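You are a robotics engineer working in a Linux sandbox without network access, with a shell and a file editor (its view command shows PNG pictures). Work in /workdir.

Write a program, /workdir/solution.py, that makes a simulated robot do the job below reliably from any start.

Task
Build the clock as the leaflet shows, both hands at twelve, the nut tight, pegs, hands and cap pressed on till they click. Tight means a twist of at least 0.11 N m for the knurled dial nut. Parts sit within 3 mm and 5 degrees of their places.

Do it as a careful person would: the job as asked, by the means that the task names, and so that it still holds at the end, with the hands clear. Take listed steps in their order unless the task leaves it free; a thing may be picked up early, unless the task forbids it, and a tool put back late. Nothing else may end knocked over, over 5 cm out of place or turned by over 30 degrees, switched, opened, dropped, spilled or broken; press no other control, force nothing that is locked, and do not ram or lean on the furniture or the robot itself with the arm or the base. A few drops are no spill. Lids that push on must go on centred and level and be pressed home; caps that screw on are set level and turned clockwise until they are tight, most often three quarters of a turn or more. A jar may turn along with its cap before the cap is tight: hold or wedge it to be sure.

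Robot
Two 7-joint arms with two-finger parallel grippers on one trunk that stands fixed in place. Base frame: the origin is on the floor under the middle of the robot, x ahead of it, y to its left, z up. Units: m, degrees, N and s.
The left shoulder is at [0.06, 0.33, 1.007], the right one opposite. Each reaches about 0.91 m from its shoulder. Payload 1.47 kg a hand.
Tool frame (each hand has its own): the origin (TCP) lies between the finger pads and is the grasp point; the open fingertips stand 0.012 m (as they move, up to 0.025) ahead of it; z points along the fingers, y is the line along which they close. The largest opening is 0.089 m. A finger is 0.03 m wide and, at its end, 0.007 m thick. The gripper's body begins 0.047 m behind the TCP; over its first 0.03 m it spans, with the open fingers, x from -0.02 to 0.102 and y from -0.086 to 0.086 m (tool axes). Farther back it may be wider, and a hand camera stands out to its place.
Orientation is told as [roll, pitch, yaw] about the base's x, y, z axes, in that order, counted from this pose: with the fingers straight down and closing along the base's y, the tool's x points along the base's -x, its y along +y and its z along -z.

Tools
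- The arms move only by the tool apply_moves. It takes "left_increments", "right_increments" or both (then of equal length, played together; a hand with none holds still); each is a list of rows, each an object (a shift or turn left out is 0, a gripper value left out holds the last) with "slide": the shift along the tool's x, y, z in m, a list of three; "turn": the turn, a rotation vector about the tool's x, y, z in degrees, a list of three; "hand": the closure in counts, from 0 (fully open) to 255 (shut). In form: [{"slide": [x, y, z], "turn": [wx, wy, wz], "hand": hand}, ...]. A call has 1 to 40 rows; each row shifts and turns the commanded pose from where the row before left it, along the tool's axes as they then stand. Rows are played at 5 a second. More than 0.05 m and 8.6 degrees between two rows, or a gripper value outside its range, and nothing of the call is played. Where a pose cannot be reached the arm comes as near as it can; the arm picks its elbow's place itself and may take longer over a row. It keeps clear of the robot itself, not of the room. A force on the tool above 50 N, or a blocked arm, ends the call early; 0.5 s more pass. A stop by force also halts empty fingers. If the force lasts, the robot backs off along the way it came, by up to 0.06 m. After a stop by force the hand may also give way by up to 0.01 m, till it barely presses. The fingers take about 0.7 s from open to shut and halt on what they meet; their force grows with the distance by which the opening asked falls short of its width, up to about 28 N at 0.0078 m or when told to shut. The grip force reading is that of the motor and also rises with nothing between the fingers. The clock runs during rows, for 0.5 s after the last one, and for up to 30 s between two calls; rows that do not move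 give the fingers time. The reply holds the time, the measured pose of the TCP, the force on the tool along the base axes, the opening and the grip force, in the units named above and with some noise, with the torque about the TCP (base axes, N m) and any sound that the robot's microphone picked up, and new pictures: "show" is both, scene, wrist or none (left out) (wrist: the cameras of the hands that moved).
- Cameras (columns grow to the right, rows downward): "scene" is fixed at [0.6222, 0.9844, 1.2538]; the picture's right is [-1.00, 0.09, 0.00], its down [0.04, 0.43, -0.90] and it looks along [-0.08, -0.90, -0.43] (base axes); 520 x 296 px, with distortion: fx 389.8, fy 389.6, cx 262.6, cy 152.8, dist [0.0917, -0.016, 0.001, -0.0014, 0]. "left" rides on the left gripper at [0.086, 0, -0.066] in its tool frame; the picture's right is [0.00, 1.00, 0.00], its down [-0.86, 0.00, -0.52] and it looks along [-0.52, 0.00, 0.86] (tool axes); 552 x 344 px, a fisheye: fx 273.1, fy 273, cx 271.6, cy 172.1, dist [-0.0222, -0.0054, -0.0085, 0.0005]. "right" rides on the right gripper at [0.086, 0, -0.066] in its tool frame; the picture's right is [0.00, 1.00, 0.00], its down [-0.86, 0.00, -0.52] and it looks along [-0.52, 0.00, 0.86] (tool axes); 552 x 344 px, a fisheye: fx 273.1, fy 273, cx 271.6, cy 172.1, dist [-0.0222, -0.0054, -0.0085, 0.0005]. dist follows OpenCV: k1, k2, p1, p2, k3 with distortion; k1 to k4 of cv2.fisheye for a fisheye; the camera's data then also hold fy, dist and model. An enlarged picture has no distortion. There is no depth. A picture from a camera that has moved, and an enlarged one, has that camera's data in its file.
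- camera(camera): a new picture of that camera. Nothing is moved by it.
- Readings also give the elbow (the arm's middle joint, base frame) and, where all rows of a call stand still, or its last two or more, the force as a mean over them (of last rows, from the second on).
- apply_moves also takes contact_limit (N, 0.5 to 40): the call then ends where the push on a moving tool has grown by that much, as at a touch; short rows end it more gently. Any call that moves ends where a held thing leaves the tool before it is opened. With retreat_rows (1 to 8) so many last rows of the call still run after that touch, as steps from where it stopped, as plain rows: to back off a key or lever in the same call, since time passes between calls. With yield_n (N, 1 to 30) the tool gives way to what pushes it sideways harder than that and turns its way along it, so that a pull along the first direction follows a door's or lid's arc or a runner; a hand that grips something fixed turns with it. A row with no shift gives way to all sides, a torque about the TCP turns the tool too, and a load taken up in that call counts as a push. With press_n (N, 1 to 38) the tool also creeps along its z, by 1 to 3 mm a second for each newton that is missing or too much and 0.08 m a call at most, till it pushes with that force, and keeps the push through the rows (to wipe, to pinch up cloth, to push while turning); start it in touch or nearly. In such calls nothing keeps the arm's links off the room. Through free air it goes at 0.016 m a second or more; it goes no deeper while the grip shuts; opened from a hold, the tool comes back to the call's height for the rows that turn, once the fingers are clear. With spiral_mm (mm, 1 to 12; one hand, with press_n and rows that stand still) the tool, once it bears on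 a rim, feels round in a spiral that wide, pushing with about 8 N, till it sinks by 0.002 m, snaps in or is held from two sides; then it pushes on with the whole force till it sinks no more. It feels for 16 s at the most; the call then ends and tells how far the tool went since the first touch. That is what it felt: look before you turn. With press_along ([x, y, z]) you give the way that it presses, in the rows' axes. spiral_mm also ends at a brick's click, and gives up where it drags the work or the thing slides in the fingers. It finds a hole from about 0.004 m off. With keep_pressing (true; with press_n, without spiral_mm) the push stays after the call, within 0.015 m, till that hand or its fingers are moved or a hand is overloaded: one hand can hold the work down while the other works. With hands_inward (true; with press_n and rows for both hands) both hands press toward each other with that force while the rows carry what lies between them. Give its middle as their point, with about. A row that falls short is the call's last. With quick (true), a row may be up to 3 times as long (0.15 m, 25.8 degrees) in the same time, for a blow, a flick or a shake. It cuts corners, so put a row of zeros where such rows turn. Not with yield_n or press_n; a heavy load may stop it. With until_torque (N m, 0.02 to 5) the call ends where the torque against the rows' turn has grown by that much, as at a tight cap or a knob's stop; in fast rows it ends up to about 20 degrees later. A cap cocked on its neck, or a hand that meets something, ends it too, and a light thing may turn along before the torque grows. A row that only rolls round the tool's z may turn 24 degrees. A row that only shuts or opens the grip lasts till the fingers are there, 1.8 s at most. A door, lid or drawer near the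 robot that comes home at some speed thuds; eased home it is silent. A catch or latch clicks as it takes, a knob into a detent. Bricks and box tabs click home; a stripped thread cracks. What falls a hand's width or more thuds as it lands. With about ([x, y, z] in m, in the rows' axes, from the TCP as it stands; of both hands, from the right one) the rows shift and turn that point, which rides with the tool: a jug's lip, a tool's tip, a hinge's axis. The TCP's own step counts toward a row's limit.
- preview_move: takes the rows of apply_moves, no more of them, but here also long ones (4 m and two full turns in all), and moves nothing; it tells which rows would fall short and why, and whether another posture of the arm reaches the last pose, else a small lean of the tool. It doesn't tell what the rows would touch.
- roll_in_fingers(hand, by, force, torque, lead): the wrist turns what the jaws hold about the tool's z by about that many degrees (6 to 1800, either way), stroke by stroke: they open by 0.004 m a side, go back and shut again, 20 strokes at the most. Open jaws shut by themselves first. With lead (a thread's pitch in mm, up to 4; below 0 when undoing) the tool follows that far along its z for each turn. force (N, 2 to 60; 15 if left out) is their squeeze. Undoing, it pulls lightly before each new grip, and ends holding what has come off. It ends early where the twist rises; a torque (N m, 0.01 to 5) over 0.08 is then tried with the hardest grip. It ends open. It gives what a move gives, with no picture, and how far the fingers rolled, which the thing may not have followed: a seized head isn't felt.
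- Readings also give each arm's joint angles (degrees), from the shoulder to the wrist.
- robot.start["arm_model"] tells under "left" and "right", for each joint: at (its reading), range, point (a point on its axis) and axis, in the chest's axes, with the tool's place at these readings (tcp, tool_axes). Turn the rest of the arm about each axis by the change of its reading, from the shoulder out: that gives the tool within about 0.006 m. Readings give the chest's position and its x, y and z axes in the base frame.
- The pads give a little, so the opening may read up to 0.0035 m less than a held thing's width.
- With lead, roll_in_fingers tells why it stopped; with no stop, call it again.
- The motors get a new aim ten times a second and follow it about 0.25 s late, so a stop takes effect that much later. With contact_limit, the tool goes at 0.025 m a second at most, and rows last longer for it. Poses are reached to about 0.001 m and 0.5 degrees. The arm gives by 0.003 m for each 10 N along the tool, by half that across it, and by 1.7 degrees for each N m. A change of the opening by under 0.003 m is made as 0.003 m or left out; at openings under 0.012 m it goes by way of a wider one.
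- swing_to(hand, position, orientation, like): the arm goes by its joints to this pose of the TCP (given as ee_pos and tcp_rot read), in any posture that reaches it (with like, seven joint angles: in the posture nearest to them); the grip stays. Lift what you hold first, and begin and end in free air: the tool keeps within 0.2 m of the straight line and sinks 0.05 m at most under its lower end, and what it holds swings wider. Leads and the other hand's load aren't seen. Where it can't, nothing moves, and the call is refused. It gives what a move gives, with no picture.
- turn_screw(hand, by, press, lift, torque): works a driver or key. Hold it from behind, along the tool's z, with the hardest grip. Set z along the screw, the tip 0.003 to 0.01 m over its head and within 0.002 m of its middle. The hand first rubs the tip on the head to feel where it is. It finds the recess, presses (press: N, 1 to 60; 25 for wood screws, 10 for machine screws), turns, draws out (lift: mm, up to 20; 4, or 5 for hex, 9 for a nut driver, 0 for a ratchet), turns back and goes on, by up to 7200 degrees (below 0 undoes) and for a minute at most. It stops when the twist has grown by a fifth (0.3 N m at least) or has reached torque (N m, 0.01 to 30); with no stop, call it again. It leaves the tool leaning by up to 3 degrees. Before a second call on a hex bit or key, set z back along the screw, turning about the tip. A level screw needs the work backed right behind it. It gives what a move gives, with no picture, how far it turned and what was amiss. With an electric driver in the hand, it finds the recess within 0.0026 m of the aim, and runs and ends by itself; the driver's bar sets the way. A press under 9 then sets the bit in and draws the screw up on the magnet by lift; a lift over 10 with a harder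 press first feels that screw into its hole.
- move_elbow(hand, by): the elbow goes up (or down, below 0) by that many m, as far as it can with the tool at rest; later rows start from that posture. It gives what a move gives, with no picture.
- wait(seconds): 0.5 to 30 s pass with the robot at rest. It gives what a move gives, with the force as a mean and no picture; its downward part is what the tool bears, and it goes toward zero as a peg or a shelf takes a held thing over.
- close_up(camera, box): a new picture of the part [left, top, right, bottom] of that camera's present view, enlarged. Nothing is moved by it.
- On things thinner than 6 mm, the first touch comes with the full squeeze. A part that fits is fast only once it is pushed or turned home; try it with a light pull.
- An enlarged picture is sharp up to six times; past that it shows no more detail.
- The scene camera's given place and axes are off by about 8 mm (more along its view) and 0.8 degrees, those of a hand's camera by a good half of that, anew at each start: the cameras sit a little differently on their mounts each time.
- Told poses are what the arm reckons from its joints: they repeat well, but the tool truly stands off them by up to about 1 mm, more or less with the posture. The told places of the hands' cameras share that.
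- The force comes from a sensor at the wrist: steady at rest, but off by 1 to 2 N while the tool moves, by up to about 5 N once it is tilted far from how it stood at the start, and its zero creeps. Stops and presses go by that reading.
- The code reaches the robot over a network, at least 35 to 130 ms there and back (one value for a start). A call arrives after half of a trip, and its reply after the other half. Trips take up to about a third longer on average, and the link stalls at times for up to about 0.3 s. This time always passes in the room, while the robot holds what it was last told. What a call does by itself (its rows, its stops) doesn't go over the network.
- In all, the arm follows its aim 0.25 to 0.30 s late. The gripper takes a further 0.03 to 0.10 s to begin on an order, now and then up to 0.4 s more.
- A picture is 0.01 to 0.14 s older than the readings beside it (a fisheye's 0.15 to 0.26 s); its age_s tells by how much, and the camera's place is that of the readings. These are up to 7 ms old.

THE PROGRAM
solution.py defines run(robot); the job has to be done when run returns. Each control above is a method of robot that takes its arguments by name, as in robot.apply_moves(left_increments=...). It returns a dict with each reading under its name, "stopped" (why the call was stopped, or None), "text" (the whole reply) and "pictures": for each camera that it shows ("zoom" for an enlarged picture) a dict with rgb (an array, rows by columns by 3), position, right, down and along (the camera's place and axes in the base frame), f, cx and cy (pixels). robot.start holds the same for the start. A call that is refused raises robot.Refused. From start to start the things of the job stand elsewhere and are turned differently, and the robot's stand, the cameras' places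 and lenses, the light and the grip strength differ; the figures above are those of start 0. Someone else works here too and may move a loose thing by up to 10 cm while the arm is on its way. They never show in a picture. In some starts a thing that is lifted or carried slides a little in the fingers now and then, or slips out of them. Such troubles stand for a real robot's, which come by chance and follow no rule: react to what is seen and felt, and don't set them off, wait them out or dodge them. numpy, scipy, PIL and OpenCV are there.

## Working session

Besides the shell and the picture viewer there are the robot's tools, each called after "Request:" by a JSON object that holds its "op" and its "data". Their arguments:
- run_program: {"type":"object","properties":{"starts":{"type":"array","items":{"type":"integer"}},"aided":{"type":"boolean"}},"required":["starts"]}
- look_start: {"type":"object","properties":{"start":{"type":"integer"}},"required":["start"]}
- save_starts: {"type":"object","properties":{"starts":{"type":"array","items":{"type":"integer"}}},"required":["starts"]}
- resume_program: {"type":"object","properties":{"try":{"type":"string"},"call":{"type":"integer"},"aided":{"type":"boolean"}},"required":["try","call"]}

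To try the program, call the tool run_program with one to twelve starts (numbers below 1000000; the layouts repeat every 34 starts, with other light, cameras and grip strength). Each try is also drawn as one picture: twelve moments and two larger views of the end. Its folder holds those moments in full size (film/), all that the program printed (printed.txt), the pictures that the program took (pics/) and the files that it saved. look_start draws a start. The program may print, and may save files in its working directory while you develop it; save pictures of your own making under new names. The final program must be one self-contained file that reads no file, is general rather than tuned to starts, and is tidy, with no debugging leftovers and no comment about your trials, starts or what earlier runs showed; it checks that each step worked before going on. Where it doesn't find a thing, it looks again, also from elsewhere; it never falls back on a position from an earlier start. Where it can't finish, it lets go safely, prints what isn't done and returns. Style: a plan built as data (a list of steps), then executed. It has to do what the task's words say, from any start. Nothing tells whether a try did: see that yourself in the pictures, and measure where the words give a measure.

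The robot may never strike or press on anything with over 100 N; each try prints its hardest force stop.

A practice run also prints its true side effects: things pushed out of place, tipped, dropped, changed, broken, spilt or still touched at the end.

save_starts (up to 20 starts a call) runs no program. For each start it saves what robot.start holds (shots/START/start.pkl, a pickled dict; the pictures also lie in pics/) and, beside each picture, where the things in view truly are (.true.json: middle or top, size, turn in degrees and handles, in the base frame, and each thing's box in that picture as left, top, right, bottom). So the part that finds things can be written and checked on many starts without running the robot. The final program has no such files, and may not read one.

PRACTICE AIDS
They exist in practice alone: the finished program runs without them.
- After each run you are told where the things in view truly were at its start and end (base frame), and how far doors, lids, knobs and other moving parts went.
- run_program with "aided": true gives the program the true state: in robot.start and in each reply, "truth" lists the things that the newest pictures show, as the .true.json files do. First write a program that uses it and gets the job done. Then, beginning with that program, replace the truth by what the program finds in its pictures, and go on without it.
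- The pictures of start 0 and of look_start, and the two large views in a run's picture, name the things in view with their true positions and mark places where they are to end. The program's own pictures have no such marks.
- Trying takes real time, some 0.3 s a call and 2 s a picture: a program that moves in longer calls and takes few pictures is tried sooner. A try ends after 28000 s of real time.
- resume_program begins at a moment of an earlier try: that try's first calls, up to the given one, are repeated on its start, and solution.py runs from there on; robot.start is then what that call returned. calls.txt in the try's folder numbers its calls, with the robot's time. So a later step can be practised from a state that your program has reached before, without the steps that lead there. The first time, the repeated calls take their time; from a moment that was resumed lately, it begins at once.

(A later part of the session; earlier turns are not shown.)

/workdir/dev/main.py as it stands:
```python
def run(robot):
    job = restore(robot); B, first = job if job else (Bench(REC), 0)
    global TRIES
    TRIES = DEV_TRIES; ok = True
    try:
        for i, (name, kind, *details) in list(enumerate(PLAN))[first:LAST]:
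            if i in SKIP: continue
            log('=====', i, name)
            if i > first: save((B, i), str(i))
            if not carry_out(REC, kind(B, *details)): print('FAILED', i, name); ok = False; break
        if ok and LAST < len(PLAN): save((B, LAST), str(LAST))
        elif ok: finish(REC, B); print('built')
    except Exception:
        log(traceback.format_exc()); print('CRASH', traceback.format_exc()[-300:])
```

```bash
cd /workdir && cat src/d_grips.py; cat dev/build.py; cat dev/lg.sh; ls dev
```

```text
# ---------------------------------------------------------------- choosing a grip

def ceiling(view, scale):
    """How high above the table what each pixel shows may reach: a tray's rim, a socket, or anything else."""
    size = int(10 * MM * scale) | 1
    broad = cv2.morphologyEx(binary_fill_holes(view.colourful()).astype(np.uint8), cv2.MORPH_OPEN,
                             cv2.getStructuringElement(cv2.MORPH_ELLIPSE, (size, size)))
    painted = np.max([view.tint(colour) for colour in PALETTE if colour not in ("grey", "wood")], axis=0) > 0.4
    return np.where(painted, 60.0, TRAY_FLOOR + np.where(broad, Peg.socket, 5.5))


def surroundings(views, part, pose, table):
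    """Points on the things round a part: what is colourful in all views, the last of them from above."""
    solid, top, count = part.solid(pose), views[-1], 0
    floor = np.r_[pose.p[:2], np.vstack(solid)[:, 2].min()]
    across, up = np.arange(-45, 45.1, 1.25), np.arange(1, 29, 1.0)
    cells = floor + MM * np.stack(np.meshgrid(across, across, up), axis=-1)
    filled = sample(top.silhouette(solid, 0.8 * MM), top.pixels(cells)) < 0.5
    filled &= cells[..., 2] < table + part.mm * sample(ceiling(top, top.scale_at(floor)), top.pixels(cells))
    for view in views:
        pixels = view.pixels(cells)
        filled &= ~view.shows(pixels) | (sample(view.colourful(), pixels) > 0.5)
        count = count + view.shows(pixels)
    filled = binary_opening(filled & (count > 1), np.ones((2, 2, 2)))
    return cells[filled & ~binary_erosion(filled)]


def pinch(point, heading, tilt, width, back=None):
    """The tool's pose at which the pads' lower corners stand either side of a point, so far behind it."""
    R = lean(heading, tilt)
    back = 3 * MM * np.cos(np.radians(2 * tilt)) if back is None else back
    lift = 31 * MM * np.sin(np.radians(max(-tilt, 0)))
    return Pose(point - back * level(heading) + lift * UP - R @ [-15 * MM, 0.0, tip_reach(width)], R)


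class Grip:
    """A way to hold a part: its pose in the tool's frame, its width there, and how awkward that is."""

    def __init__(self, part, pose, tool, width, room, cost=0.0, tips=False):
        self.part, self.held, self.width = part, tool.inverse() @ pose, width
        self.opening, self.cost, self.tips, self.source = width + room, cost, tips, pose
        self.ready = False             # whether the part can be fitted from this grip

    def tool(self, pose):
        """Where the tool is when the part has this pose."""
        return pose @ self.held.inverse()

    def upright(self, point, heading):
        """Where the tool is when it leans toward the heading and the part stands upright at the point."""
        R = lean(heading, np.degrees(np.arctan2(self.held.R[0, 2], -self.held.R[2, 2])))
        return Pose(point - R @ self.held.p, R)


ROOMS = ((9 * MM, 0.0), (4.5 * MM, 0.5))


def upright_grips(part, pose, heading, lows, tilts):
    """Grips across a part that stands as it is to end; lows and tilts are listed from the best on."""
    width = part.width * part.mm
    return [Grip(part, pose, pinch(pose.p + low * MM * UP, heading + turn, tilt, width), width, room,
                 cost + abs(turn) / 100 + 0.3 * lows.index(low) + 0.2 * tilts.index(tilt))
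            for turn in range(-80, 81, 20) for low in lows for tilt in tilts for room, cost in ROOMS]


def stem_grips(peg, pose):
    """Grips on the stem of a lying peg that leave its head free for the other hand."""
    width, heading = 4.7 * peg.mm, heading_of(pose.R[:, 2])
    return [Grip(peg, pose, pinch(pose.p - below * peg.mm * UP, heading, 0, width, (31 + gap) * MM),
                 width, 0.8 * room, cost + 0.15 * gap + 0.3 * (below < 4))
            for gap in (2.5, 5) for below in (4.6, 2.2) for room, cost in ROOMS]


def loose_grips(part, pose, bearing):
    """Grips that do to carry a round part to a free place; some of them can tip it over there."""
    solid = np.vstack(part.solid(pose))
    along, ways = pose.local(solid)[:, 2], []
    middle, width = pose([0, 0, part.height / 2 * part.mm]), part.width * part.mm
    if abs(pose.R[2, 2]) < 0.7:
        axis, floor = heading_of(pose.R[:, 2]), solid[:, 2].min()
        ways += [(middle, floor, axis + turn, width, turn == 0) for turn in (0, 180)]
        ways += [(pose([0, 0, (along.min() + along.max()) / 2]), floor, axis + turn, np.ptp(along), False)
                 for turn in (90, 270)]
    else:
        for heading in bearing + np.arange(0, 360, 20):
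            ways += [(middle, middle[2] - part.height / 2 * part.mm, heading, width, True)]
            if isinstance(part, Peg) and not is_upright(pose):
                ways += [(pose.p, pose.p[2], heading, 4.7 * part.mm, True)]
    stances = [(0, 15), (0, 4), (0, 27), (-5, 4), (13, 2.5), (27, 2), (45, 0)]
    return [Grip(part, pose, pinch(np.r_[point[:2], floor + low * MM], heading, tilt, width, back * MM), width, room,
                 cost + abs(wrap(heading - bearing)) / 400 + abs(back - 15) / 50 + abs(tilt) / 80 + low / 8,
                 tips and tilt < 0)
            for point, floor, heading, width, tips in ways for tilt, back in stances
            for low in ((1.2, 3.2, 5.5) if tilt >= 0 else (1.0,)) for room, cost in ROOMS]


def footprint(grip, pose):
    """Points of a part and of the fingertips that open round it."""
    fingers = block(np.linspace(-16, 16, 7) * MM, np.outer((-1, 1), grip.opening / 2 + np.array([0, 8 * MM])).ravel(),
                    (tip_reach(grip.opening), tip_reach(grip.opening) - 12 * MM))
    return np.vstack([grip.tool(pose)(fingers), np.vstack(grip.part.solid(pose))[::5]])


def clearance(grip, things):
    """How far the hand stays from the nearest of the points while it closes for a grip."""
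    tool = grip.tool(grip.source)
    boxes = np.vstack([hand_boxes(grip.opening), finger_boxes(grip.width + 2 * MM)])
    low = np.array([lowest(tool, box[None]) for box in boxes]) < things[:, 2].max(initial=0) + 5 * MM
    return gap_to_boxes(tool.local(things), boxes[low])


def best_grip(arm, grips, things, least):
    """The grip within reach that keeps best clear of the things, if by the least gap; else None."""
    best, most = None, -np.inf
    for grip in sorted(grips, key=lambda grip: grip.cost):
        if 2.0 - grip.cost <= most:
            break
        if arm.reaches(grip.tool(grip.source)):
            gap = clearance(grip, things)
            worth = min(gap / MM, 2.0) - grip.cost
            if gap >= least and worth > most and arm.can_take(grip.tool(grip.source)):
                best, most = grip, worth
    return best
"""build.py [run:state ...]: dev build of solution.py; env LAST, TRIES, MAIN"""
import sys,glob,base64,zlib,pickle,re,os
sys.path.insert(0,'/workdir/dev'); os.chdir('/workdir')
from load import stream
parts=['dev/head.py']+sorted(glob.glob('src/*.py'))+['dev/rec.py','dev/hook.py']
text=''.join(open(f).read() for f in parts); states=[]
for a in sys.argv[1:]:
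    r,k=a.split(':'); d='runs/'+r if os.path.isdir('runs/'+r) else glob.glob(f'runs/{r}*')[0]
    raw=open(f'{d}/state_{k}.pkl','rb').read()
    own,n=map(int,re.findall(r'\[(\d+) \d+s\] SAVED %s call (\d+)'%k,open(d+'/log.txt').read())[-1])
    R=[c[2] for c in stream(d+'/calls.pkl')[:own+1] if 'left_ee_pos' in c[2]][-1]
    states.append((list(R['left_ee_pos'])+list(R['right_ee_pos'])+[R['time']/1000],base64.b64encode(zlib.compress(raw)).decode()))
    print('resume',d[5:],'call',n,'of',len(open(d+'/calls.txt').read().splitlines()))
text+='\nSKIP = %s'%os.environ.get('SKIP','()')+'\nSTATES = %r\nLAST = %s\nDEV_TRIES = %s\n'%(states,os.environ.get('LAST',99),os.environ.get('TRIES',3))+open(os.environ.get('MAIN','dev/main.py')).read()
compile(text,'solution.py','exec'); open('solution.py','w').write(text)
#!/bin/bash
# lg.sh run [from-step] : the log without spot lines
d=$(ls -d /workdir/runs/$1* | head -1); [ -d /workdir/runs/$1 ] && d=/workdir/runs/$1
awk -v s="===== ${2:-} " 'BEGIN{p=(s=="=====  ")} index($0,s){p=1} p' $d/log.txt | grep -v "  spot\|SAVED" | cut -c1-${W:-170} | head -${3:-200}
_cal.py
base.py
build.py
cal1.py
cal2.pkl
cal2.py
cal3.py
cal4.pkl
cal4.py
cl.py
col1.py
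col2.py
dim1.py
dim2.py
e1.py
e2.py
e3.py
e4.py
e5.py
ed.py
f1.py
grid.py
head.py
hook.py
kin.py
lg.sh
load.py
main.py
mont.py
mv.py
mv1.py
p1.py
p2.py
pos1.py
q1.py
rec.py
replay.py
s1.py
s2.py
s3.py
s4.py
sh.py
show1.py
show2.py
show3.py
show4.py
show5.py
sz.py
t1.py
t2.py
truth.py
x1.py
x10.py
x11.py
x12.py
x13.py
x14.py
x2.py
x3.py
x4.py
x5.py
x6.py
x7.py
x8.py
x9.py
xlib.py
y1.py
```

```bash
cd /workdir && cat src/e_bench.py
```

```text
# ---------------------------------------------------------------- the work place

# Offsets at which to feel for a hole, the nearest first, in units of their spacing.
FEELERS = [np.zeros(3)] + [ring * level(60 * (k + 0.5) / ring) for ring in (1, 2) for k in range(6 * ring)]


class Bench:
    """What is known of the table and the clock, and the ways of handling things on them.

    Each arm keeps its own idea of the clock's pose, as the arms' errors differ; its origin is on the table.
    """

    def __init__(self, robot):
        self.left, self.right = self.arms = Arm(robot, "left"), Arm(robot, "right")
        self.left.clock = self.right.clock = Pose([0.68, 0.0, 0.74])
        self.mm, self.middle = MM, None
        self.face, self.pegs = CASE_TOP, {}
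        self.landmark = None           # the part by which the shaft is told, and its height
        self.laid = {}                 # where a part was last put down or missed
        self.misses = []               # the tool's poses at grips that failed
        self.seen = {"left": [], "right": []}

    def other(self, arm):
        return self.right if arm is self.left else self.left

    def on_table(self, arm, point, height=0.0):
        return np.r_[point[:2], arm.clock.p[2] + height * self.mm]

    def on_clock(self, arm, height):
        return arm.clock + height * self.mm * UP

    def hole(self, arm, hour):
        return arm.clock(self.mm * (RING_RADIUS * level(-30 * hour) + DIAL_TOP * UP))

    def tray(self, side):
        """The middle of the parts that were seen on one side."""
        return np.median(self.seen[side] or [self.middle + [-0.05, 0.3 if side == "left" else -0.3, 0]], axis=0)

    # -- getting about

    def travel(self, arm, goal, **options):
        """Up, across and down."""
        if apart(goal.p, arm.pose.p) > 0.02 or np.linalg.norm(arm.pose.turn_to(goal)) > 10:
            arm.swing(goal, arm.clock.p[2] + 0.095)
        return arm.move(goal, **{"rest": 3, "step": 0.025, **options})

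    def park(self, arm):
        rest = Pose([0.46, np.copysign(0.48, arm.shoulder[1]), arm.shoulder[2]], lean(0, 25))
        if np.linalg.norm(arm.pose.p - rest.p) > 0.02:
            self.travel(arm, rest, rest=1)

    def use(self, arm):
        """Makes room for an arm."""
        self.park(self.other(arm))
        return arm

    def arm_for(self, point):
        beside = point[1] - self.right.clock.p[1]
        if abs(beside) > 0.09:
            return self.use(self.left if beside > 0 else self.right)
        return self.use(min(self.arms, key=lambda arm: apart(arm.shoulder, point)))

    def look_from(self, arm, point, distance, tilt=20.0, above=12.0, aside=0.0, turn=0.0):
        """Brings the camera over a point, leaning further where the reach asks for it."""
        for more in sorted(range(-30, 40, 3), key=abs):
            pose = arm.aim(point, distance, arm.bearing(point) + turn, tilt + more, above, aside)
            if arm.reaches(pose) and lowest(pose, hand_boxes(arm.opening)) > arm.clock.p[2] + 0.075:
                return self.travel(arm, pose)
        raise Trouble("a place cannot be looked at")

    # -- the clock

    def heading_by_hanger(self, view, ring, table):
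        """The heading of twelve o'clock, where the red hanger is; None if that is not seen."""
        hanger = ring[3] / RING_RADIUS * np.vstack([circle(6, 5, 8) + [97, 0, 0], block((84, 88), (-2, 2), (31,))])
        places = np.array([Pose([*ring[:2], table], spin(UP, ring[4] + 30 * hour))(hanger) for hour in range(12)])
        scores = (sample(view.tint("red"), view.pixels(places)) * view.unhidden(places)).mean(axis=1)
        return ring[4] + 30 * np.argmax(scores) if scores.max() > 0.25 else None

    def calibrate_arm(self, arm):
        """Seeks the case, and learns from it the camera's mount, the table's height and the kit's size."""
        self.use(arm)
        for shift in [(0, 0), (0, -0.12), (0, 0.12), (-0.1, 0), (0.1, 0)]:
            spot = self.other(arm).clock.p + [*shift, 0.02]
            self.look_from(arm, spot, 0.33, 25, 5)
            view = arm.view(spot, 0.2)
            for ring in rings_among(dark_holes(Chart(view, Pose(spot), 0.22, 0.5 * MM), 2.7 * MM), 8):
                if self.heading_by_hanger(view, ring, ring[2] - CASE_TOP * MM) is None:
                    continue
                ring = calibrate(arm, ring)
                self.mm = 0.995 * ring[3] / RING_RADIUS
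                table = ring[2] - CASE_TOP * self.mm + 1.2 * MM
                self.look_from(arm, ring[:3], 0.28)
                view = arm.view(ring[:3], 0.14)
                around = view.pixels(np.r_[ring[:2], table] + circle(88 * self.mm))
                grey = np.median([sample(view.rgb[..., c], around) for c in range(3)], axis=1)
                arm.grey = arm.grey * grey / grey.mean()
                heading = self.heading_by_hanger(view, ring, table)
                if heading is not None:
                    arm.clock = Pose([*ring[:2], table], spin(UP, heading))
                    self.middle = arm.clock.p
                    log('calibrated', arm.side, pstr(arm.clock), self.mm)
                    return arm.jaws(0.03)
        raise Trouble("the case is not found")

    def see_clock(self, arm, view):
        """Finds the clock in a view by its holes and pegs; tells whether that worked."""
        face = self.on_clock(arm, self.face).p
        marks = [dark_holes(Chart(view, Pose(face), 0.22, 0.5 * MM), 2.75 * self.mm)]
        for colour in set(self.pegs.values()):
            heads = Chart(view, Pose(face + Peg.height / 2 * self.mm * UP), 0.22, 0.5 * MM)
            marks.append(blobs(heads, view.tint(colour), 4 * MM, 0.3, 0.01)[:16] - heads.plane.p + face)
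        before = heading_of(arm.clock.R[:, 0])
        for ring in sorted(rings_among(np.vstack(marks), 7), key=lambda ring: apart(ring[:3], face)):
            heading = self.heading_by_hanger(view, ring, arm.clock.p[2])
            if heading is None and apart(ring[:3], face) < 0.01:
                heading = before + wrap(ring[4] - before, 30)
            if heading is not None and abs(ring[3] / self.mm / RING_RADIUS - 1) < 0.03:
                shift = self.on_table(arm, ring) - arm.clock.p
                log('clock', arm.side, mm3(shift), round(wrap(heading), 2))
                for each in self.arms:
                    each.clock = Pose(each.clock.p + shift, spin(UP, heading))
                return True
        return False

    def sight_clock(self, arm):
        """Looks at the clock, and round about if it has been moved; returns the view."""
        self.use(arm)
        for shift in [(0, 0), (0, 0.08), (0, -0.08), (-0.08, 0), (0.06, 0)]:
            spot = self.on_clock(arm, self.face).p + [*shift, 0]
            self.look_from(arm, spot, 0.27)
            view = arm.view(spot, 0.16 if any(shift) else 0.125)
            show(view, [], 'clock')
            if self.see_clock(arm, view):
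                return view
        raise Trouble("the clock is not found")

    def clock_points(self, arm):
        """Points on the clock as it stands, for the hand to keep clear of."""
        radius = DIAL_RADIUS if self.face == DIAL_TOP else 71.2
        rings = [circle(r, self.face - 1, int(2 * r)) for r in np.arange(radius, 48, -6)]
        posts = [block((0, 83, 90), (-3, 3), range(6, 32, 5)), block((0,), (0,), range(32, 60, 4))]
        return arm.clock(self.mm * np.vstack(rings + posts))

    def find_shaft(self, arm):
        """The foot of the shaft, by a close look from where the arm is."""
        part, height = self.landmark
        view = arm.view(self.on_clock(arm, 45).p, 0.025)
        pose, quality = part.fit([view], self.on_clock(arm, height), (2, 2, 0, 0, 0, 2))
        log('shaft', mm3(pose.p - self.on_clock(arm, height).p), round(quality, 2))
        show(view, [part.solid(pose)], 'shaft')
        if quality < 0.4:
            raise Trouble("the shaft is not where it was")
        return self.on_table(arm, pose.p)

    # -- finding parts

    def is_built_in(self, arm, point):
        """Whether what is seen at a point is the hanger or something that is fitted already."""
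        places = [arm.clock(np.array([97, 0, 0]) * self.mm), arm.clock.p]
        return any(apart(point, place) < 0.012 for place in places + [self.hole(arm, hour) for hour in self.pegs])

    def rests_at(self, arm, part, point):
        if self.face == DIAL_TOP and apart(point, arm.clock.p) < DIAL_RADIUS * self.mm:
            return (DIAL_TOP,)
        if apart(point, arm.clock.p) < 71.2 * self.mm:
            return CASE_TOP, POCKET_FLOOR
        return part.rests

    def overview(self, spot):
        arm = self.arm_for(spot)
        self.look_from(arm, self.on_table(arm, spot), 0.31, 16, 15)
        return arm, arm.view(self.on_table(arm, spot), 0.15)

    def spot(self, arm, view, part, middle):
        """The places in an overview at which the part seems to lie, the most promising first."""
        rests = {*part.rests, *self.rests_at(arm, part, arm.clock.p)}
        found = []
        for pose, quality in part.sightings([view], self.on_table(arm, middle), 0.14, rests, 1,
                                            lambda pose, rest: rest in self.rests_at(arm, part, pose.p)):
            log('  spot', part.name, mm3(pose.p), round(quality, 2), round(part.likeness([view], pose), 1))
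            if quality > 0.45 and not self.is_built_in(arm, pose.p):
                found.append((sum(apart(miss.p, pose.p) < 0.025 for miss in self.misses),
                              quality < 0.8, not is_upright(pose), len(found), pose.p))
        spots = [entry[-1] for entry in sorted(found)]
        self.seen[arm.side] += [spot for spot in spots if all(apart(spot, old) > 0.015 for old in self.seen[arm.side])]
        return spots

    def candidates(self, part):
        """Places to look for a part: where it was left, its side of the table, then all the rest."""
        first = self.laid.pop(part.name, None)
        if first is not None:
            yield first
        spots = self.middle + block((-0.11, 0.07), np.arange(-0.54, 0.55, 0.18), (0,))
        spots = spots[np.argsort(apart(spots, self.tray(part.side) if first is None else first))]
        for middle in [*spots, *(spots[:8] + [-0.05, 0.08, 0])]:
            try:
                arm, view = self.overview(middle)
            except Trouble:
                continue
            show(view, [], 'over')
            yield from self.spot(arm, view, part, middle)[:3]

    def inspect(self, arm, part, spot):
        """Looks at a place from three sides; returns the part's pose there and the things round it, or None."""
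        rests, views = self.rests_at(arm, part, spot), []
        middle = self.on_table(arm, spot, rests[0] + 6)
        for tilt, aside in ((38, 30), (38, -30), (16, 0)):
            self.look_from(arm, middle, 0.22, tilt, 15, aside)
            views.append(arm.view(middle, 0.045 + part.extent))
        for pose, quality in part.sightings(views, self.on_table(arm, spot), 0.025, rests, 3)[:1]:
            log('inspect', part.name, pstr(pose), 'tilt %.0f' % angle_between(pose.R[:, 2], UP), round(quality, 2), round(part.likeness(views, pose), 1))
            show(views[-1], [part.solid(pose)], 'inspect')
            if quality > 0.5 and not self.is_built_in(arm, pose.p):
                return pose, np.vstack([surroundings(views, part, pose, arm.clock.p[2]),
                                        self.clock_points(arm), pose(part.spared * self.mm)])
        return None

    def find(self, part):
        for spot in self.candidates(part):
            arm = self.arm_for(spot)
            found = self.inspect(arm, part, spot) if apart(spot, arm.shoulder) < 0.88 else None
            if found:
                return (arm, *found)
        raise Trouble(f"no {part.name} is found")

    # -- handling parts

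    def check_hold(self, arm):
        if not arm.holds():
            raise Trouble(f"the {arm.grip.part.name} is not in the fingers")

    def pick(self, arm, grip):
        part, pose = grip.part, grip.source
        self.laid[part.name] = pose.p
        self.travel(arm, grip.tool(pose) + 0.035 * UP, opening=grip.opening)
        view = arm.view(pose.p, part.extent)
        closer, quality = part.fit_at_rest([view], pose)
        log('close', mm3(closer.p - pose.p), round(quality, 2), 'w %.1f' % (grip.width * 1000), 'cost %.2f' % grip.cost, pstr(grip.held))
        show(view, [part.solid(closer)], 'close')
        if quality < 0.3 or apart(closer.p, pose.p) > 3.5 * MM:
            raise Trouble(f"the {part.name} has moved")
        tool = grip.tool(closer if quality > 0.55 else pose)
        self.misses.append(tool)
        arm.settle(tool + 0.018 * UP, 0.4 * MM, 3)
        if arm.lower(tool, 3, 3 * MM) > (3.5 if part.height < 2 else 2.0) * MM:
            raise Trouble(f"something is in the way of the {part.name}")
        arm.jaws(0.915 * grip.width if part.soft else 0)
        log('picked', mm3(arm.pose.p - tool.p), 'w %.1f' % (arm.opening * 1000), arm.force, arm.squeeze)
        grip.held.p += arm.pose.local(tool.p) * [1, 0, 1]
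        arm.grip = grip
        self.check_hold(arm)
        arm.move(arm.pose + 0.018 * UP, step=5 * MM, rest=0)
        self.check_hold(arm)
        self.misses.pop()

    def look_in_hand(self, arm, spread):
        """Corrects the held part's pose in the fingers by a picture."""
        self.check_hold(arm)
        part, held = arm.grip.part, arm.grip.held
        view = arm.hand_view(held.p, part.extent)
        seen, quality = part.fit([view], held, spread)
        log('in hand', mm3(seen.p - held.p), np.round(held.turn_to(seen), 1), round(quality, 2))
        show(view, [part.solid(seen)], 'hand')
        if quality > 0.5:
            arm.grip.held = seen
        return quality

    def free_room(self, arm):
        """A chart of the place where this arm's parts have lain, and the distance to the nearest thing in it."""
        middle = self.on_table(arm, self.tray(arm.side), TRAY_FLOOR)
        self.look_from(self.use(arm), middle, 0.3, 16, 15)
        view = arm.view(middle, 0.15)
        chart = Chart(view, Pose(middle + 4 * MM * UP), 0.15, MM)
        points = chart.points(np.stack(np.meshgrid(*[np.arange(len(chart.rgb))] * 2), axis=-1))
        taken = binary_opening(chart.drawn(view.colourful()) > 0.5, np.ones((2, 2)))
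        free = ~taken & view.unhidden(points) & (apart(points, arm.clock.p) > 0.115)
        return chart, distance_transform_edt(free) * chart.pitch

    def lay_down(self, arm, chart, room, tip=0.0):
        """Puts what the arm holds on the roomiest place, tipped by so many degrees."""
        grip, part, options = arm.grip, arm.grip.part, []
        tool = grip.tool(grip.source)
        tilt = np.degrees(np.arctan2(tool.R[2, 0], -tool.R[2, 2])) + tip
        shifts = MM * block(range(-40, 81, 4), range(-80, 81, 4), (0,))
        places = self.on_table(arm, chart.plane.p, TRAY_FLOOR) + shifts
        for turn in range(-90, 91, 10):
            pose = Pose(R=lean(arm.bearing(chart.plane.p) + turn, tilt) @ grip.held.R)
            pose = pose + -np.vstack(part.solid(pose))[:, 2].min() * UP
            lying = isinstance(part, Peg) and abs(pose.R[2, 2]) < 0.7
            prints = np.vstack([footprint(each, pose) for each in [grip] + (stem_grips(part, pose)[:1] if lying else [])])
            gaps = sample(room, chart.cells(places[:, None] + prints)).min(axis=1)
            askew = angle_between(pose.R[:, 0], arm.clock.R[:, 0]) / 10 if part.keyed else abs(turn) / 60
            worths = np.minimum(gaps / MM, 10) - 25 * np.linalg.norm(shifts, axis=1) - askew
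            options += [(worths[best], pose + places[best]) for best in np.argsort(-worths)[:200:4]]
        for worth, pose in sorted(options, key=lambda option: -option[0]):
            if arm.reaches(grip.tool(pose) + [0.008, 0, -0.008]) and apart(pose.p, arm.shoulder) < 0.7:
                self.travel(arm, grip.tool(pose) + 0.03 * UP, rest=1)
                self.check_hold(arm)
                arm.lower(grip.tool(pose) + -0.009 * UP, step=2.5 * MM)
                log('laid', mm3(pose.p), 'worth %.1f' % worth, mm3(arm.pose.p - grip.tool(pose).p))
                self.laid[part.name] = pose.p
                return self.release(arm)
        raise Trouble(f"there is no free place for the {part.name}")

    def release(self, arm, room=7 * MM):
        arm.grip = None
        arm.jaws(min(arm.opening + room, WIDEST))
        arm.rise(0.045)

    def choose(self, arm, grips, things, least):
        """The best of the grips; those that have failed once count less, and after that not at all."""
        for grip in grips:
            tool = grip.tool(grip.source)
            grip.cost += sum(apart(miss.p, tool.p) < 6 * MM and np.linalg.norm(miss.turn_to(tool)) < 8
                             for miss in self.misses) ** 4
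        return best_grip(arm, [grip for grip in grips if grip.cost < 16], things, least)

    def relocate(self, arm, part, pose, things):
        """Carries a part to a free place, and tips it there if it lies on a wrong face."""
        grips = lambda: loose_grips(part, pose, arm.bearing(pose.p))
        tipping = self.choose(arm, [grip for grip in grips() if grip.tips and part.must_tip(pose)], things, 0)
        grip = tipping or self.choose(arm, grips(), things, -3 * MM)
        if grip is None:
            self.misses.append(pose)
            raise Trouble(f"the {part.name} cannot be gripped")
        log('relocate', 'tips' if tipping else '', 'gap %.1f' % (1000 * clearance(grip, things)))
        room = self.free_room(arm)
        self.pick(arm, grip)
        self.lay_down(arm, *room, 60 if tipping else 0)

    def take(self, part, ready_grips):
        """Picks a part up by one of the grips that ready_grips(arm, pose) lists; returns the arm."""
        for arm in self.arms:
            if arm.grip and arm.grip.ready:
                return self.use(arm)
            if arm.grip:
                self.lay_down(arm, *self.free_room(arm))
        for _ in range(5):
            arm, pose, things = self.find(part)
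            grip = self.choose(arm, ready_grips(arm, pose), things, 0.5 * MM)
            if grip:
                grip.ready = True
                self.pick(arm, grip)
                return arm
            self.relocate(arm, part, pose, things)
        raise Trouble(f"the {part.name} does not come to lie so that it can be taken")

    def hand_over(self, giver, tilt):
        """The other hand takes, by its head and leaning so much, the peg that the giver holds by its stem."""
        taker, peg = self.other(giver), giver.grip.part
        sign, width = np.sign(taker.shoulder[1]), peg.width * self.mm
        offer = spin([0, 1, 0], -30) @ lean(90 * sign, 45 + tilt / 2)

        def taking(pose):
            axes = Pose(pose.p, axes_about(pose.R[:, 2], -offer[:, 2]))
            return Grip(peg, axes, axes @ pinch(2 * MM * UP, 0, tilt, width), width, 11 * MM)

        over_tray = self.on_table(giver, self.tray(giver.side), 100)
        for place in np.linspace(over_tray, [0.52, 0.0, over_tray[2]], 12):
            tool = Pose(place - offer @ giver.grip.held.p, offer)
            grip = taking(tool @ giver.grip.held)
            if giver.reaches(tool) and taker.stretch(grip.tool(grip.source)) < 0.58:
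                break
        self.travel(giver, tool + -0.05 * offer[:, 2])
        if self.look_in_hand(giver, (0.3, 2, 2, 3, 2, 0)) < 0.3:
            giver.grip.ready = False
            raise Trouble(f"the {peg.name} sits badly in the fingers")
        grip = taking(tool @ giver.grip.held + (taker.clock.p - giver.clock.p))
        axis = grip.source.R[:, 2]
        self.travel(taker, grip.tool(grip.source) + (0.05 * axis + [0, 0.05 * sign, 0]), opening=grip.opening, rest=1)
        giver.move(tool, step=0.02)
        pose = giver.pose @ giver.grip.held + (taker.clock.p - giver.clock.p)
        taker.move(taking(pose).tool(taking(pose).source) + 0.018 * axis, step=0.015, rest=3)
        view = taker.view(pose.p, 0.025)
        seen, quality = peg.fit([view], pose, (2, 2, 0.5, 1, 1, 0))
        log('meet', mm3(pose.p), mm3(pose.local(seen.p)), round(quality, 2), 'tilt', tilt, giver.joints, taker.joints)
        show(view, [peg.solid(seen)], 'meet')
        grip = taking(seen if quality > 0.5 else pose)
        taker.move(grip.tool(grip.source), step=4 * MM, contact_limit=4)
        self.check_hold(giver)
        taker.jaws(0)
        log('taken', mm3(taker.pose.p - grip.tool(grip.source).p), 'w %.1f' % (taker.opening * 1000), taker.force)
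        grip.held.p += taker.pose.local(grip.tool(grip.source).p) * [1, 0, 1]
        taker.grip, grip.ready, grip.source = grip, True, Pose()
        self.check_hold(taker)
        giver.jaws(0.014)
        giver.grip = None
        giver.move(giver.pose + -0.02 * axis, giver.pose + -(0.02 * axis + 0.08 * offer[:, 2]), step=0.015)
        return self.use(taker)

    def feel_in(self, arm, goal, start, through, spacing):
        """Lowers a held part from start toward the goal, trying round about until it gets under through."""
        for offset in FEELERS:
            target = goal + spacing * offset
            arm.settle(target + start * UP, 0.3 * MM, 4)
            height = arm.lower(target)
            if height > through and apart(arm.pose.p, target.p) > 0.6 * MM:
                height = arm.lower(Pose([*arm.pose.p[:2], goal.p[2]], goal.R), 3.5)
            log('feel', mm3(spacing * offset), mm3(arm.pose.p - target.p), 'through %.1f' % (through * 1000))
            if height < through:
                return height
            self.check_hold(arm)
            start = height + 2 * MM
        arm.grip.ready = False
        raise Trouble(f"the {arm.grip.part.name} does not go into place")

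    def push_home(self, arm, top, opening, travel):
        """Presses on a part with the fingertips until it clicks; top is where its top's middle is when home."""
        for tilt in range(10, 60, 3):
            goal = pinch(top, arm.bearing(top), tilt, opening, back=0.5 * MM)
            if arm.reaches(goal + -0.025 * UP):
                break
        self.travel(arm, goal + (travel + 0.02) * UP, opening=opening)
        arm.settle(goal + (travel + 2 * MM) * UP, 0.4 * MM, 3)
        height = arm.lower(goal + -3 * MM * UP) - 3 * MM
        log('fingertips', 'tilt', tilt, 'height %.1f' % (height * 1000))
        height -= arm.press(38, height + 3 * MM, goal.local(top))
        arm.rise(0.04)
        return height

    def recover(self):
        """After a trouble: notes what the hands no longer hold, and lifts them clear."""
        for arm in self.arms:
            arm.shift(np.zeros(3))
            if arm.grip and not arm.holds():
                self.laid[arm.grip.part.name], arm.grip = arm.pose.p, None
            if not arm.grip and arm.squeeze > 5:
                arm.jaws(min(arm.opening + 7 * MM, WIDEST))
        if apart(self.left.pose.p, self.right.pose.p) < 0.15:
            for arm in self.arms:
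                arm.shift(-0.06 * arm.pose.R[:, 2], step=0.015)
        for arm in self.arms:
            arm.rise(max(0.0, arm.clock.p[2] + 0.095 - lowest(arm.pose, finger_boxes(arm.opening))))
```

```bash
cd /workdir && cat src/f_steps.py
```

```text
# ---------------------------------------------------------------- the steps

class Step:
    """One step of the leaflet: a part is put in its place, seen to sit there, and made fast."""

    kind, seat = None, 0.0         # the kind of part, and the height of its underside in the clock
    lows, tilts = (1.2, 3.0, 4.5), (32, 42, 22, 52)

    def __init__(self, bench):
        self.bench, self.arm = bench, bench.right
        self.part = self.kind and self.kind(bench.mm)

    def place(self):
        raise NotImplementedError

    def fasten(self):
        pass

    def home(self, arm):
        """The part's pose in the finished clock."""
        return self.bench.on_clock(arm, self.seat)

    def goal(self, arm, grip, home):
        return grip.tool(home) if self.part.keyed else grip.upright(home.p, arm.bearing(home.p))

    def can_place(self, arm, grip):
        goal = self.goal(arm, grip, self.home(arm))
        return arm.reaches(goal + [0.004, 0, -0.01]) and arm.reaches(goal + [0.004, 0, 0.07])

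    def grips(self, arm, pose):
        """The grips with which this arm can take the part from its pose into the clock."""
        if not is_upright(pose):
            return []
        heading = heading_of(pose.R[:, 0]) if self.part.keyed else arm.bearing(pose.p)
        return [grip for grip in upright_grips(self.part, pose, heading, self.lows, self.tilts)
                if self.can_place(arm, grip)]

    def take(self):
        self.arm = self.bench.take(self.part, self.grips)
        return self.arm

    def measure(self):
        """Looks at the clock; returns the part's pose against its home, or None if it is not about there."""
        view, home = self.bench.sight_clock(self.arm), self.home(self.arm)
        view = self.arm.view(home.p, self.part.extent + 0.01)
        pose, quality = self.part.fit([view], home, (1, 1, 3, 0, 0, 4))
        log('sits', pstr(home.inverse() @ pose), round(quality, 2), round(self.part.likeness([view], pose), 1))
        show(view, [self.part.solid(pose)], 'sits')
        return home.inverse() @ pose if quality > 0.4 else None

    def sits(self):
        off = self.measure()
        return off is not None and np.linalg.norm(off.p[:2]) < 2.5 * MM


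class FindCase(Step):
    """The case stays where it stands; it serves to calibrate the cameras."""

    def place(self):
        for arm in (self.bench.left, self.bench.right):
            self.bench.calibrate_arm(arm)

    def sits(self):
        return np.linalg.norm(self.bench.left.clock.p - self.bench.right.clock.p) < 4 * MM


class ClearRoundCase(Step):
    """Small parts that lie where the dial will overhang are moved to a free place."""

    def strays(self):
        bench = self.bench
        arm, view = bench.overview(bench.right.clock.p + [0, -0.1, 0])
        return [(part, spot) for part in (Peg(bench.mm, "teal"), Peg(bench.mm, "orange"), Cap(bench.mm))
                for spot in bench.spot(arm, view, part, bench.right.clock.p + [0, -0.1, 0])
                if 72 < apart(spot, arm.clock.p) / bench.mm < DIAL_RADIUS + 24]

    def place(self):
        bench, self.moved = self.bench, self.strays()
        if self.moved:
            tray = bench.middle + [-0.05, -0.28, 0]
            bench.spot(*bench.overview(tray), Peg(bench.mm, "teal"), tray)
        for part, spot in self.moved:
            found = bench.inspect(bench.right, part, spot)
            if found:
                bench.relocate(bench.right, part, *found)

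    def sits(self):
        return not (self.moved and self.strays())


class FitMovement(Step):
    kind, seat = Movement, POCKET_FLOOR

    def grips(self, arm, pose):
        width = self.part.width * self.part.mm
        grips = [Grip(self.part, pose, pinch(pose.p + 7.5 * MM * UP, heading_of(pose.R[:, 0]), tilt, width, 7.5 * MM),
                      width, 12 * MM, tilt / 100) for tilt in (28, 34, 40)]
        return [grip for grip in grips if self.can_place(arm, grip)]

    def place(self):
        bench, arm = self.bench, self.take()
        bench.travel(arm, arm.grip.tool(self.home(arm)) + 0.06 * UP)
        if not bench.see_clock(arm, arm.view(bench.on_clock(arm, CASE_TOP).p, 0.11)):
            raise Trouble("the case is not where it was")
        bench.look_in_hand(arm, (2, 2, 0.3, 0.3, 1, 1))
        goal = arm.grip.tool(self.home(arm))
        bench.travel(arm, goal + 0.035 * UP, rest=0)
        if arm.lower(goal + 0.015 * UP, 4, 4 * MM) > 2 * MM:
            raise Trouble("the case is not where it was")
        bench.feel_in(arm, goal + -2 * MM * UP, 0.016, 4.5 * MM, 1.2 * MM)
        bench.release(arm)
        bench.landmark = self.part, self.seat


class Threaded(Step):
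    """A part that goes over the shaft."""

    rest, slack = 0.0, 0.0         # how far above its seat it is let down to, and how much higher it may stick

    def over_shaft(self):
        """Brings the part over the shaft's tip; returns the tool's pose with the part at home."""
        bench, arm = self.bench, self.take()
        above = (SHAFT_TIP + 8 - self.seat) * bench.mm * UP
        goal = self.goal(arm, arm.grip, self.home(arm))
        bench.travel(arm, goal + (above + 0.03 * np.cross(goal.R[:, 1], UP) + 0.011 * self.part.keyed * goal.R[:, 1]))
        home = self.home(arm) + (bench.find_shaft(arm) - arm.clock.p)
        self.look_in_hand(arm)
        goal = self.goal(arm, arm.grip, home)
        arm.move(goal + above, step=0.015)
        return goal

    def look_in_hand(self, arm):
        self.bench.look_in_hand(arm, (2, 2, 0.3, 0.5, 2, 3))

    def thread(self):
        goal, mm = self.over_shaft(), self.bench.mm
        start = (SHAFT_TIP + 2.5 - self.seat - self.rest) * mm
        return self.bench.feel_in(self.arm, goal + self.rest * mm * UP, start, self.slack * mm, 0.8 * MM)

    def place(self):
        self.thread()
        self.bench.release(self.arm, 9 * MM)


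class FitRubberWasher(Threaded):
    kind, seat, rest, slack = RubberWasher, MOVEMENT_TOP, 5.0, 13.0
    lows, tilts = (-2.5,), (45, 52)

    def look_in_hand(self, arm):
        pass

    def place(self):
        """Rubber clings to the thread, so the fingers, astride the shaft, then slide it down."""
        super().place()
        bench, opening = self.bench, 13.5 * MM
        arm = self.arm = bench.arm_for(self.arm.clock.p)
        top = bench.on_clock(arm, self.seat + self.part.height).p
        for tilt in range(0, 40, 2):
            goal = pinch(top, arm.bearing(top), tilt, opening, back=(15 if tilt == 0 else 6) * MM)
            if arm.reaches(goal + -3 * MM * UP):
                break
        bench.travel(arm, goal + 0.05 * UP, opening=opening)
        arm.settle(goal + 0.042 * UP, 0.5 * MM, 3)
        arm.lower(goal + -1.5 * MM * UP, 4, 2.5 * MM)
        log('ram', tilt, mm3(arm.pose.p - goal.p))
        arm.rise(0.06)


class FitDial(Step):
    """The left hand takes the dial by its near rim; the right hand's camera guides it over the shaft."""

    kind, seat = Dial, CASE_TOP

    def find(self):
        bench, part = self.bench, self.part
        for shift in [(0, 0.32), (0, 0.42), (0, 0.22), (-0.09, 0.32), (0.08, 0.32), (0, 0.1), (0, 0)]:
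            arm, view = bench.overview(bench.middle + [*shift, 0])
            show(view, [], 'dial')
            for pose in part.guesses(view, bench.on_table(arm, bench.middle + [*shift, 0], part.rests[0]), 0.2):
                if bench.heading_by_hanger(view, np.r_[pose.p, RING_RADIUS * bench.mm, heading_of(pose.R[:, 0])],
                                           arm.clock.p[2]) is None:
                    return part.fit_holes(view, pose)
        raise Trouble("the dial is not found")

    def at_rim(self, rim, heading, lever, lifted, pitch, opening, gap=0.0):
        """The tool's pose, pitched down, with its lower finger under the rim; the dial is lifted about a pivot."""
        R, way = lean(heading, 90 - pitch) @ spin(UP, -90), level(heading)
        edge = rim + lever * (way - spin(np.cross(UP, way), lifted) @ way)
        across = spin(np.cross(UP, way), pitch) @ UP
        return Pose(edge + (opening / 2 - gap) * across + (0.016 - tip_reach(opening)) * R[:, 2], R)

    def lift(self, arm):
        bench, thickness, pose = self.bench, self.part.thickness * self.bench.mm, self.find()
        log('dial', pstr(pose), (pose.p[2] - arm.clock.p[2]) / bench.mm)
        pose = Pose(bench.on_table(arm, pose.p, self.part.rests[0]), spin(UP, heading_of(pose.R[:, 0])))
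        heading = heading_of(pose.R[:, 0])
        rim, lever = pose.p - DIAL_RADIUS * bench.mm * level(heading), (DIAL_RADIUS + 35) * bench.mm
        first = self.at_rim(rim, heading, lever, 0, 35, 0.026, 0.004)
        bench.travel(bench.use(arm), first + -0.03 * level(heading), opening=0.026)
        if arm.move(first, step=4 * MM, contact_limit=4)["stopped"]:
            arm.shift(-0.03 * level(heading), step=0.01)
            raise Trouble("something is in the way of the dial")
        angles = [(16 * share, 35 - 19 * share) for share in np.linspace(0, 1, 13)]
        openings = [0.004 + (0.016 * np.sin(np.radians(pitch - lifted)) + thickness) / np.cos(np.radians(pitch - lifted))
                    for lifted, pitch in angles]
        rows = arm.rows([self.at_rim(rim, heading, lever, *angle, opening)
                         for angle, opening in zip(angles, openings)], 0.05, 8)
        for row, opening in list(zip(rows, openings))[::4]:
            row["hand"] = arm.counts(opening)
        arm.play(rows)
        arm.move(self.at_rim(rim, heading, lever, 16, 16, thickness), opening=0, rest=4)
        log('dial grip', 'w %.1f' % (arm.opening * 1000), arm.force, arm.joints)
        pivot = rim + lever * level(heading)
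        arm.grip = Grip(self.part, pose.turned(np.cross(UP, level(heading)), 16, pivot), arm.pose, thickness, 0)
        arm.shift(0.06 * UP, step=8 * MM)
        bench.check_hold(arm)

    def watch(self, arm, eye):
        """Corrects the dial's pose in the fingers by the other hand's camera."""
        view = eye.view(self.bench.on_clock(eye, 40).p, 0.125)
        seen = self.part.fit_holes(view, arm.pose @ arm.grip.held)
        log('watch', pstr((arm.pose @ arm.grip.held).inverse() @ seen))
        show(view, [self.part.solid(seen)], 'watch')
        arm.grip.held = arm.pose.inverse() @ seen

    def place(self):
        bench, arm, eye = self.bench, self.bench.left, self.bench.right
        if not arm.grip:
            self.lift(arm)
        middle = bench.on_clock(eye, 35).p
        bench.look_from(eye, middle, 0.28, 45, 8, turn=75 - eye.bearing(middle))
        eye.jaws(0)
        if not bench.see_clock(eye, eye.view(middle, 0.125)):
            raise Trouble("the case is not where it was")
        goal = lambda height: arm.grip.tool(bench.on_clock(eye, height) @ Pose(R=spin([0, 1, 0], 10)))
        arm.move(goal(95), goal(70), step=0.025, rest=3)
        log('dial over', arm.joints)
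        for _ in range(2):
            self.watch(arm, eye)
            arm.settle(goal(62), 0.3 * MM, 5)
        bench.feel_in(arm, goal(48), 14 * bench.mm, 2 * MM, 1.5 * MM)
        bench.feel_in(arm, goal(35.5), 12.5 * bench.mm, 2 * MM, 0.7 * MM)
        heading, lever, thickness = heading_of(arm.pose.R[:, 2]), 160 * bench.mm, arm.grip.width
        rim = arm.pose.p - self.at_rim(np.zeros(3), heading, lever, 10, 10, thickness).p
        arm.grip = None
        for lifted, pitch, opening in ((9.5, 12, 0.010), (7, 22, 0.022), (3, 30, 0.036), (-1, 35, 0.044)):
            arm.move(self.at_rim(rim, heading, lever, lifted, pitch, opening), opening=opening, step=3 * MM, sweep=2)
        back = arm.pose + -0.04 * level(heading)
        arm.move(back, back + 0.1 * UP, step=0.01)

    def sits(self):
        bench, eye = self.bench, self.bench.use(self.bench.right)
        bench.look_from(eye, self.home(eye).p, 0.27)
        view = eye.view(self.home(eye).p, 0.125)
        off = self.home(eye).inverse() @ self.part.fit_holes(view, self.home(eye))
        log('sits', pstr(off))
        show(view, [], 'sits')
        return np.linalg.norm(off.p) < 3 * MM and np.linalg.norm(Pose().turn_to(off)) < 2

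    def fasten(self):
        self.bench.face, self.bench.landmark = DIAL_TOP, (Sleeve(self.bench.mm), 0.0)


class Pressed(Step):
    """A part that is pushed home till it clicks: in the grip first, and then with the fingertips."""

    travel, astride, clicked = 0.0, 0.0, False

    def press_in_grip(self, height):
        arm, arm.clicked = self.arm, False
        point, arm.grip = arm.grip.held.p, None
        arm.press(26, height + 2 * MM, point)
        self.bench.release(arm)
        self.clicked = arm.clicked

    def fasten(self):
        if not self.clicked:
            arm = self.arm = self.bench.arm_for(self.home(self.arm).p)
            arm.clicked, top = False, self.home(arm).p + self.part.height * self.bench.mm * UP
            height = self.bench.push_home(arm, top, self.astride, self.travel * self.bench.mm)
            self.clicked = arm.clicked or -3 * MM < height < -1.0 * MM
            if not (self.clicked and self.sits()):
                raise Trouble(f"the {self.part.name} has not clicked")


class FitPeg(Pressed):
    lows, tilts, travel = (2.0,), (25, 35, 45, 55), Peg.stem

    def __init__(self, bench, colour, hour):
        super().__init__(bench)
        self.part, self.hour = Peg(bench.mm, colour), hour

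    def home(self, arm):
        return Pose(self.bench.hole(arm, self.hour))

    def tilt_for(self, arm):
        """The least lean with which an arm reaches the hole; None if it does not."""
        home, width = self.home(arm), self.part.width * self.part.mm
        return next((tilt for tilt in range(30, 61, 5) if self.can_place(
            arm, Grip(self.part, home, pinch(home.p, arm.bearing(home.p), tilt, width), width, 0))), None)

    def grips(self, arm, pose):
        if abs(pose.R[2, 2]) < 0.15 and self.tilt_for(self.bench.other(arm)):
            return stem_grips(self.part, pose)
        return super().grips(arm, pose)

    def place(self):
        bench, arm, stem = self.bench, self.take(), Peg.stem * self.bench.mm
        if arm.grip.width < Peg.radius * bench.mm:
            arm = self.arm = bench.hand_over(arm, self.tilt_for(bench.other(arm)))
        hole = self.home(arm).p
        bench.travel(arm, self.goal(arm, arm.grip, Pose(hole)) + (0.033 * UP - 0.02 * level(arm.bearing(hole))))
        view = arm.view(hole, 0.03)
        holes = dark_holes(Chart(view, Pose(hole), 0.01, 0.15 * MM), 2.9 * bench.mm)
        log('hole', mm3(holes - hole))
        show(view, [], 'hole')
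        if not len(holes):
            raise Trouble(f"the hole at {self.hour} is not where it was")
        bench.look_in_hand(arm, (2, 2, 0.3, 0.5, 1, 0))
        goal = self.goal(arm, arm.grip, Pose(holes[0]))
        beside = goal + 5.5 * MM * unit((arm.clock.p - hole) * [1, 1, 0])
        arm.move(beside + (stem + 6 * MM) * UP, step=0.01)
        face = arm.lower(beside)
        log('face %.1f' % ((face - stem) * 1000))
        arm.rise(2 * MM)
        self.press_in_grip(bench.feel_in(arm, goal, face + 2 * MM, face - 1.2 * MM, 2 * MM))

    def fasten(self):
        super().fasten()
        self.bench.pegs[self.hour] = self.part.colour


class FitBrassWasher(Threaded):
    kind, seat, rest, slack = BrassWasher, DIAL_TOP, 4.6, 2.5
    lows, tilts = (-3.0,), (35, 45, 52)


class FitNut(Threaded):
    kind, seat, rest, slack = Nut, 29.0, 1.0, 4.2
    twist = 0.13                   # N m, to be read at least

    def at_nut(self, arm, turn, tilt):
        """The tool's pose with the TCP on the shaft and the fingertips beside the nut."""
        foot = self.bench.on_clock(arm, self.seat + 1.8).p
        pose = Pose(foot, lean(arm.bearing(foot) + turn, tilt))
        return pose + (foot[2] - lowest(pose, finger_boxes(self.part.width * self.part.mm))) * UP

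    def turn(self, arm, angles, **options):
        """Turns clockwise about the shaft, pushing down so that the case stays put."""
        down = -arm.pose.R.T @ UP
        return arm.play([{"turn": (angle * down).tolist()} for angle in angles],
                        press_n=7, press_along=down.tolist(), **options)

    def try_twist(self, arm, idle):
        """Turns on in small steps until the pads slip; returns the twist that the nut took."""
        twists = []
        for _ in range(14):
            self.turn(arm, (2.5, 0, 0, 0), keep_pressing=True)
            twists.append(arm.moment[2] - idle)
            if len(twists) > 4 and not 0.06 < np.mean(twists[-3:]) < 0.19:
                break
        log('twists', np.round(twists, 2))
        return np.mean(twists[-min(6, len(twists) - 2):])

    def fasten(self):
        bench = self.bench
        arm = self.arm = bench.arm_for(self.arm.clock.p)
        opening = self.part.width * bench.mm + 8 * MM
        bench.sight_clock(arm)
        tilt = next((tilt for tilt in range(6, 40, 2) if arm.reaches(self.at_nut(arm, 60, tilt) + [0.004, 0, -0.008])
                     and arm.reaches(self.at_nut(arm, -60, tilt) + [0.004, 0, -0.008])), 40)
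        start, stiff = self.at_nut(arm, 60, tilt), False
        bench.travel(arm, start + 0.04 * UP, opening=opening)
        if arm.lower(start, 4, 4 * MM) > 2 * MM:
            raise Trouble("the nut is not where it was")
        for _ in range(26):
            arm.settle(start, 0.35 * MM, 3)
            idle = np.mean([arm.shift(np.zeros(3)) and arm.moment[2] for _ in range(6)]) if stiff else 0.0
            arm.jaws(0)
            if arm.opening < opening - 0.012:
                raise Trouble("the nut is not in the fingers")
            tight = stiff and self.try_twist(arm, idle) > self.twist
            stiff = not stiff and bool(self.turn(arm, [5] * 24, until_torque=0.11)["stopped"])
            log('stroke', tilt, stiff, tight, arm.moment, mm3(arm.pose.p - start.p))
            arm.shift(np.zeros(3))
            arm.jaws(opening)
            if tight:
                return arm.rise(0.05)
            arm.move(start + MM * UP, rest=0)
        raise Trouble("the nut does not get tight")


class FitHand(Threaded, Pressed):
    astride = 7 * MM

    def place(self):
        self.press_in_grip(self.thread())

    def fasten(self):
        super().fasten()
        self.bench.landmark = self.part, self.seat


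class FitHourHand(FitHand):
    kind, seat, slack, travel = HourHand, 38.0, 5.5, 7.0


class FitMinuteHand(FitHand):
    kind, seat, slack, travel = MinuteHand, 45.4, 9.0, 13.0


class FitCap(Threaded, Pressed):
    kind, seat, travel = Cap, 52.3, 7.0

    def place(self):
        goal, arm = self.over_shaft(), self.arm
        beside = goal + 4.2 * self.bench.mm * goal.R[:, 1]
        arm.settle(beside + 0.01 * UP, 0.4 * MM, 3)
        tip = arm.lower(beside)
        log('tip %.1f' % (tip * 1000))
        arm.rise(2 * MM)
        self.press_in_grip(self.bench.feel_in(arm, goal, tip + 2 * MM, tip - 1.2 * MM, 0.9 * MM))


# ---------------------------------------------------------------- the job

PLAN = [
    ("find the case", FindCase),
    ("clear the table round the case", ClearRoundCase),
    ("put the movement in the case", FitMovement),
    ("put the rubber washer on the shaft", FitRubberWasher),
    ("put the dial on", FitDial),
    *[(f"press an orange peg in at {hour}", FitPeg, "orange", hour) for hour in (12, 3, 6, 9)],
    *[(f"press a teal peg in at {hour}", FitPeg, "teal", hour) for hour in (1, 2, 4, 5, 7, 8, 10, 11)],
    ("put the brass washer on the shaft", FitBrassWasher),
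    ("screw the nut tight", FitNut),
    ("press the hour hand on at twelve", FitHourHand),
    ("press the minute hand on at twelve", FitMinuteHand),
    ("press the cap on", FitCap),
]
TRIES = 6


def carry_out(robot, step):
    """Does a step, again if need be; tells whether it is done."""
    for attempt in range(TRIES):
        try:
            if attempt:
                step.bench.recover()
            if not (attempt and step.part and step.sits()):
                step.place()
                if not step.sits():
                    raise Trouble("the part does not sit in its place")
            step.fasten()
            return True
        except (Trouble, robot.Refused) as trouble:
            log('TROUBLE', trouble)
            print("  trouble:", trouble)
    return False


def finish(robot, bench):
    """Puts down whatever is still held and takes the hands clear."""
    for action in [bench.recover, *(lambda arm=arm: arm.grip and bench.lay_down(arm, *bench.free_room(arm)) for arm in bench.arms),
                   *(lambda arm=arm: bench.park(arm) for arm in bench.arms)]:
        try:
            action()
        except (Trouble, robot.Refused) as trouble:
            print("  trouble:", trouble)


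def run(robot):
    bench, left_over = Bench(robot), []
    for name, kind, *details in PLAN:
        if left_over or not carry_out(robot, kind(bench, *details)):
            left_over.append(name)
    finish(robot, bench)
    print("Not done: " + "; ".join(left_over) if left_over else "The clock is built.")
```

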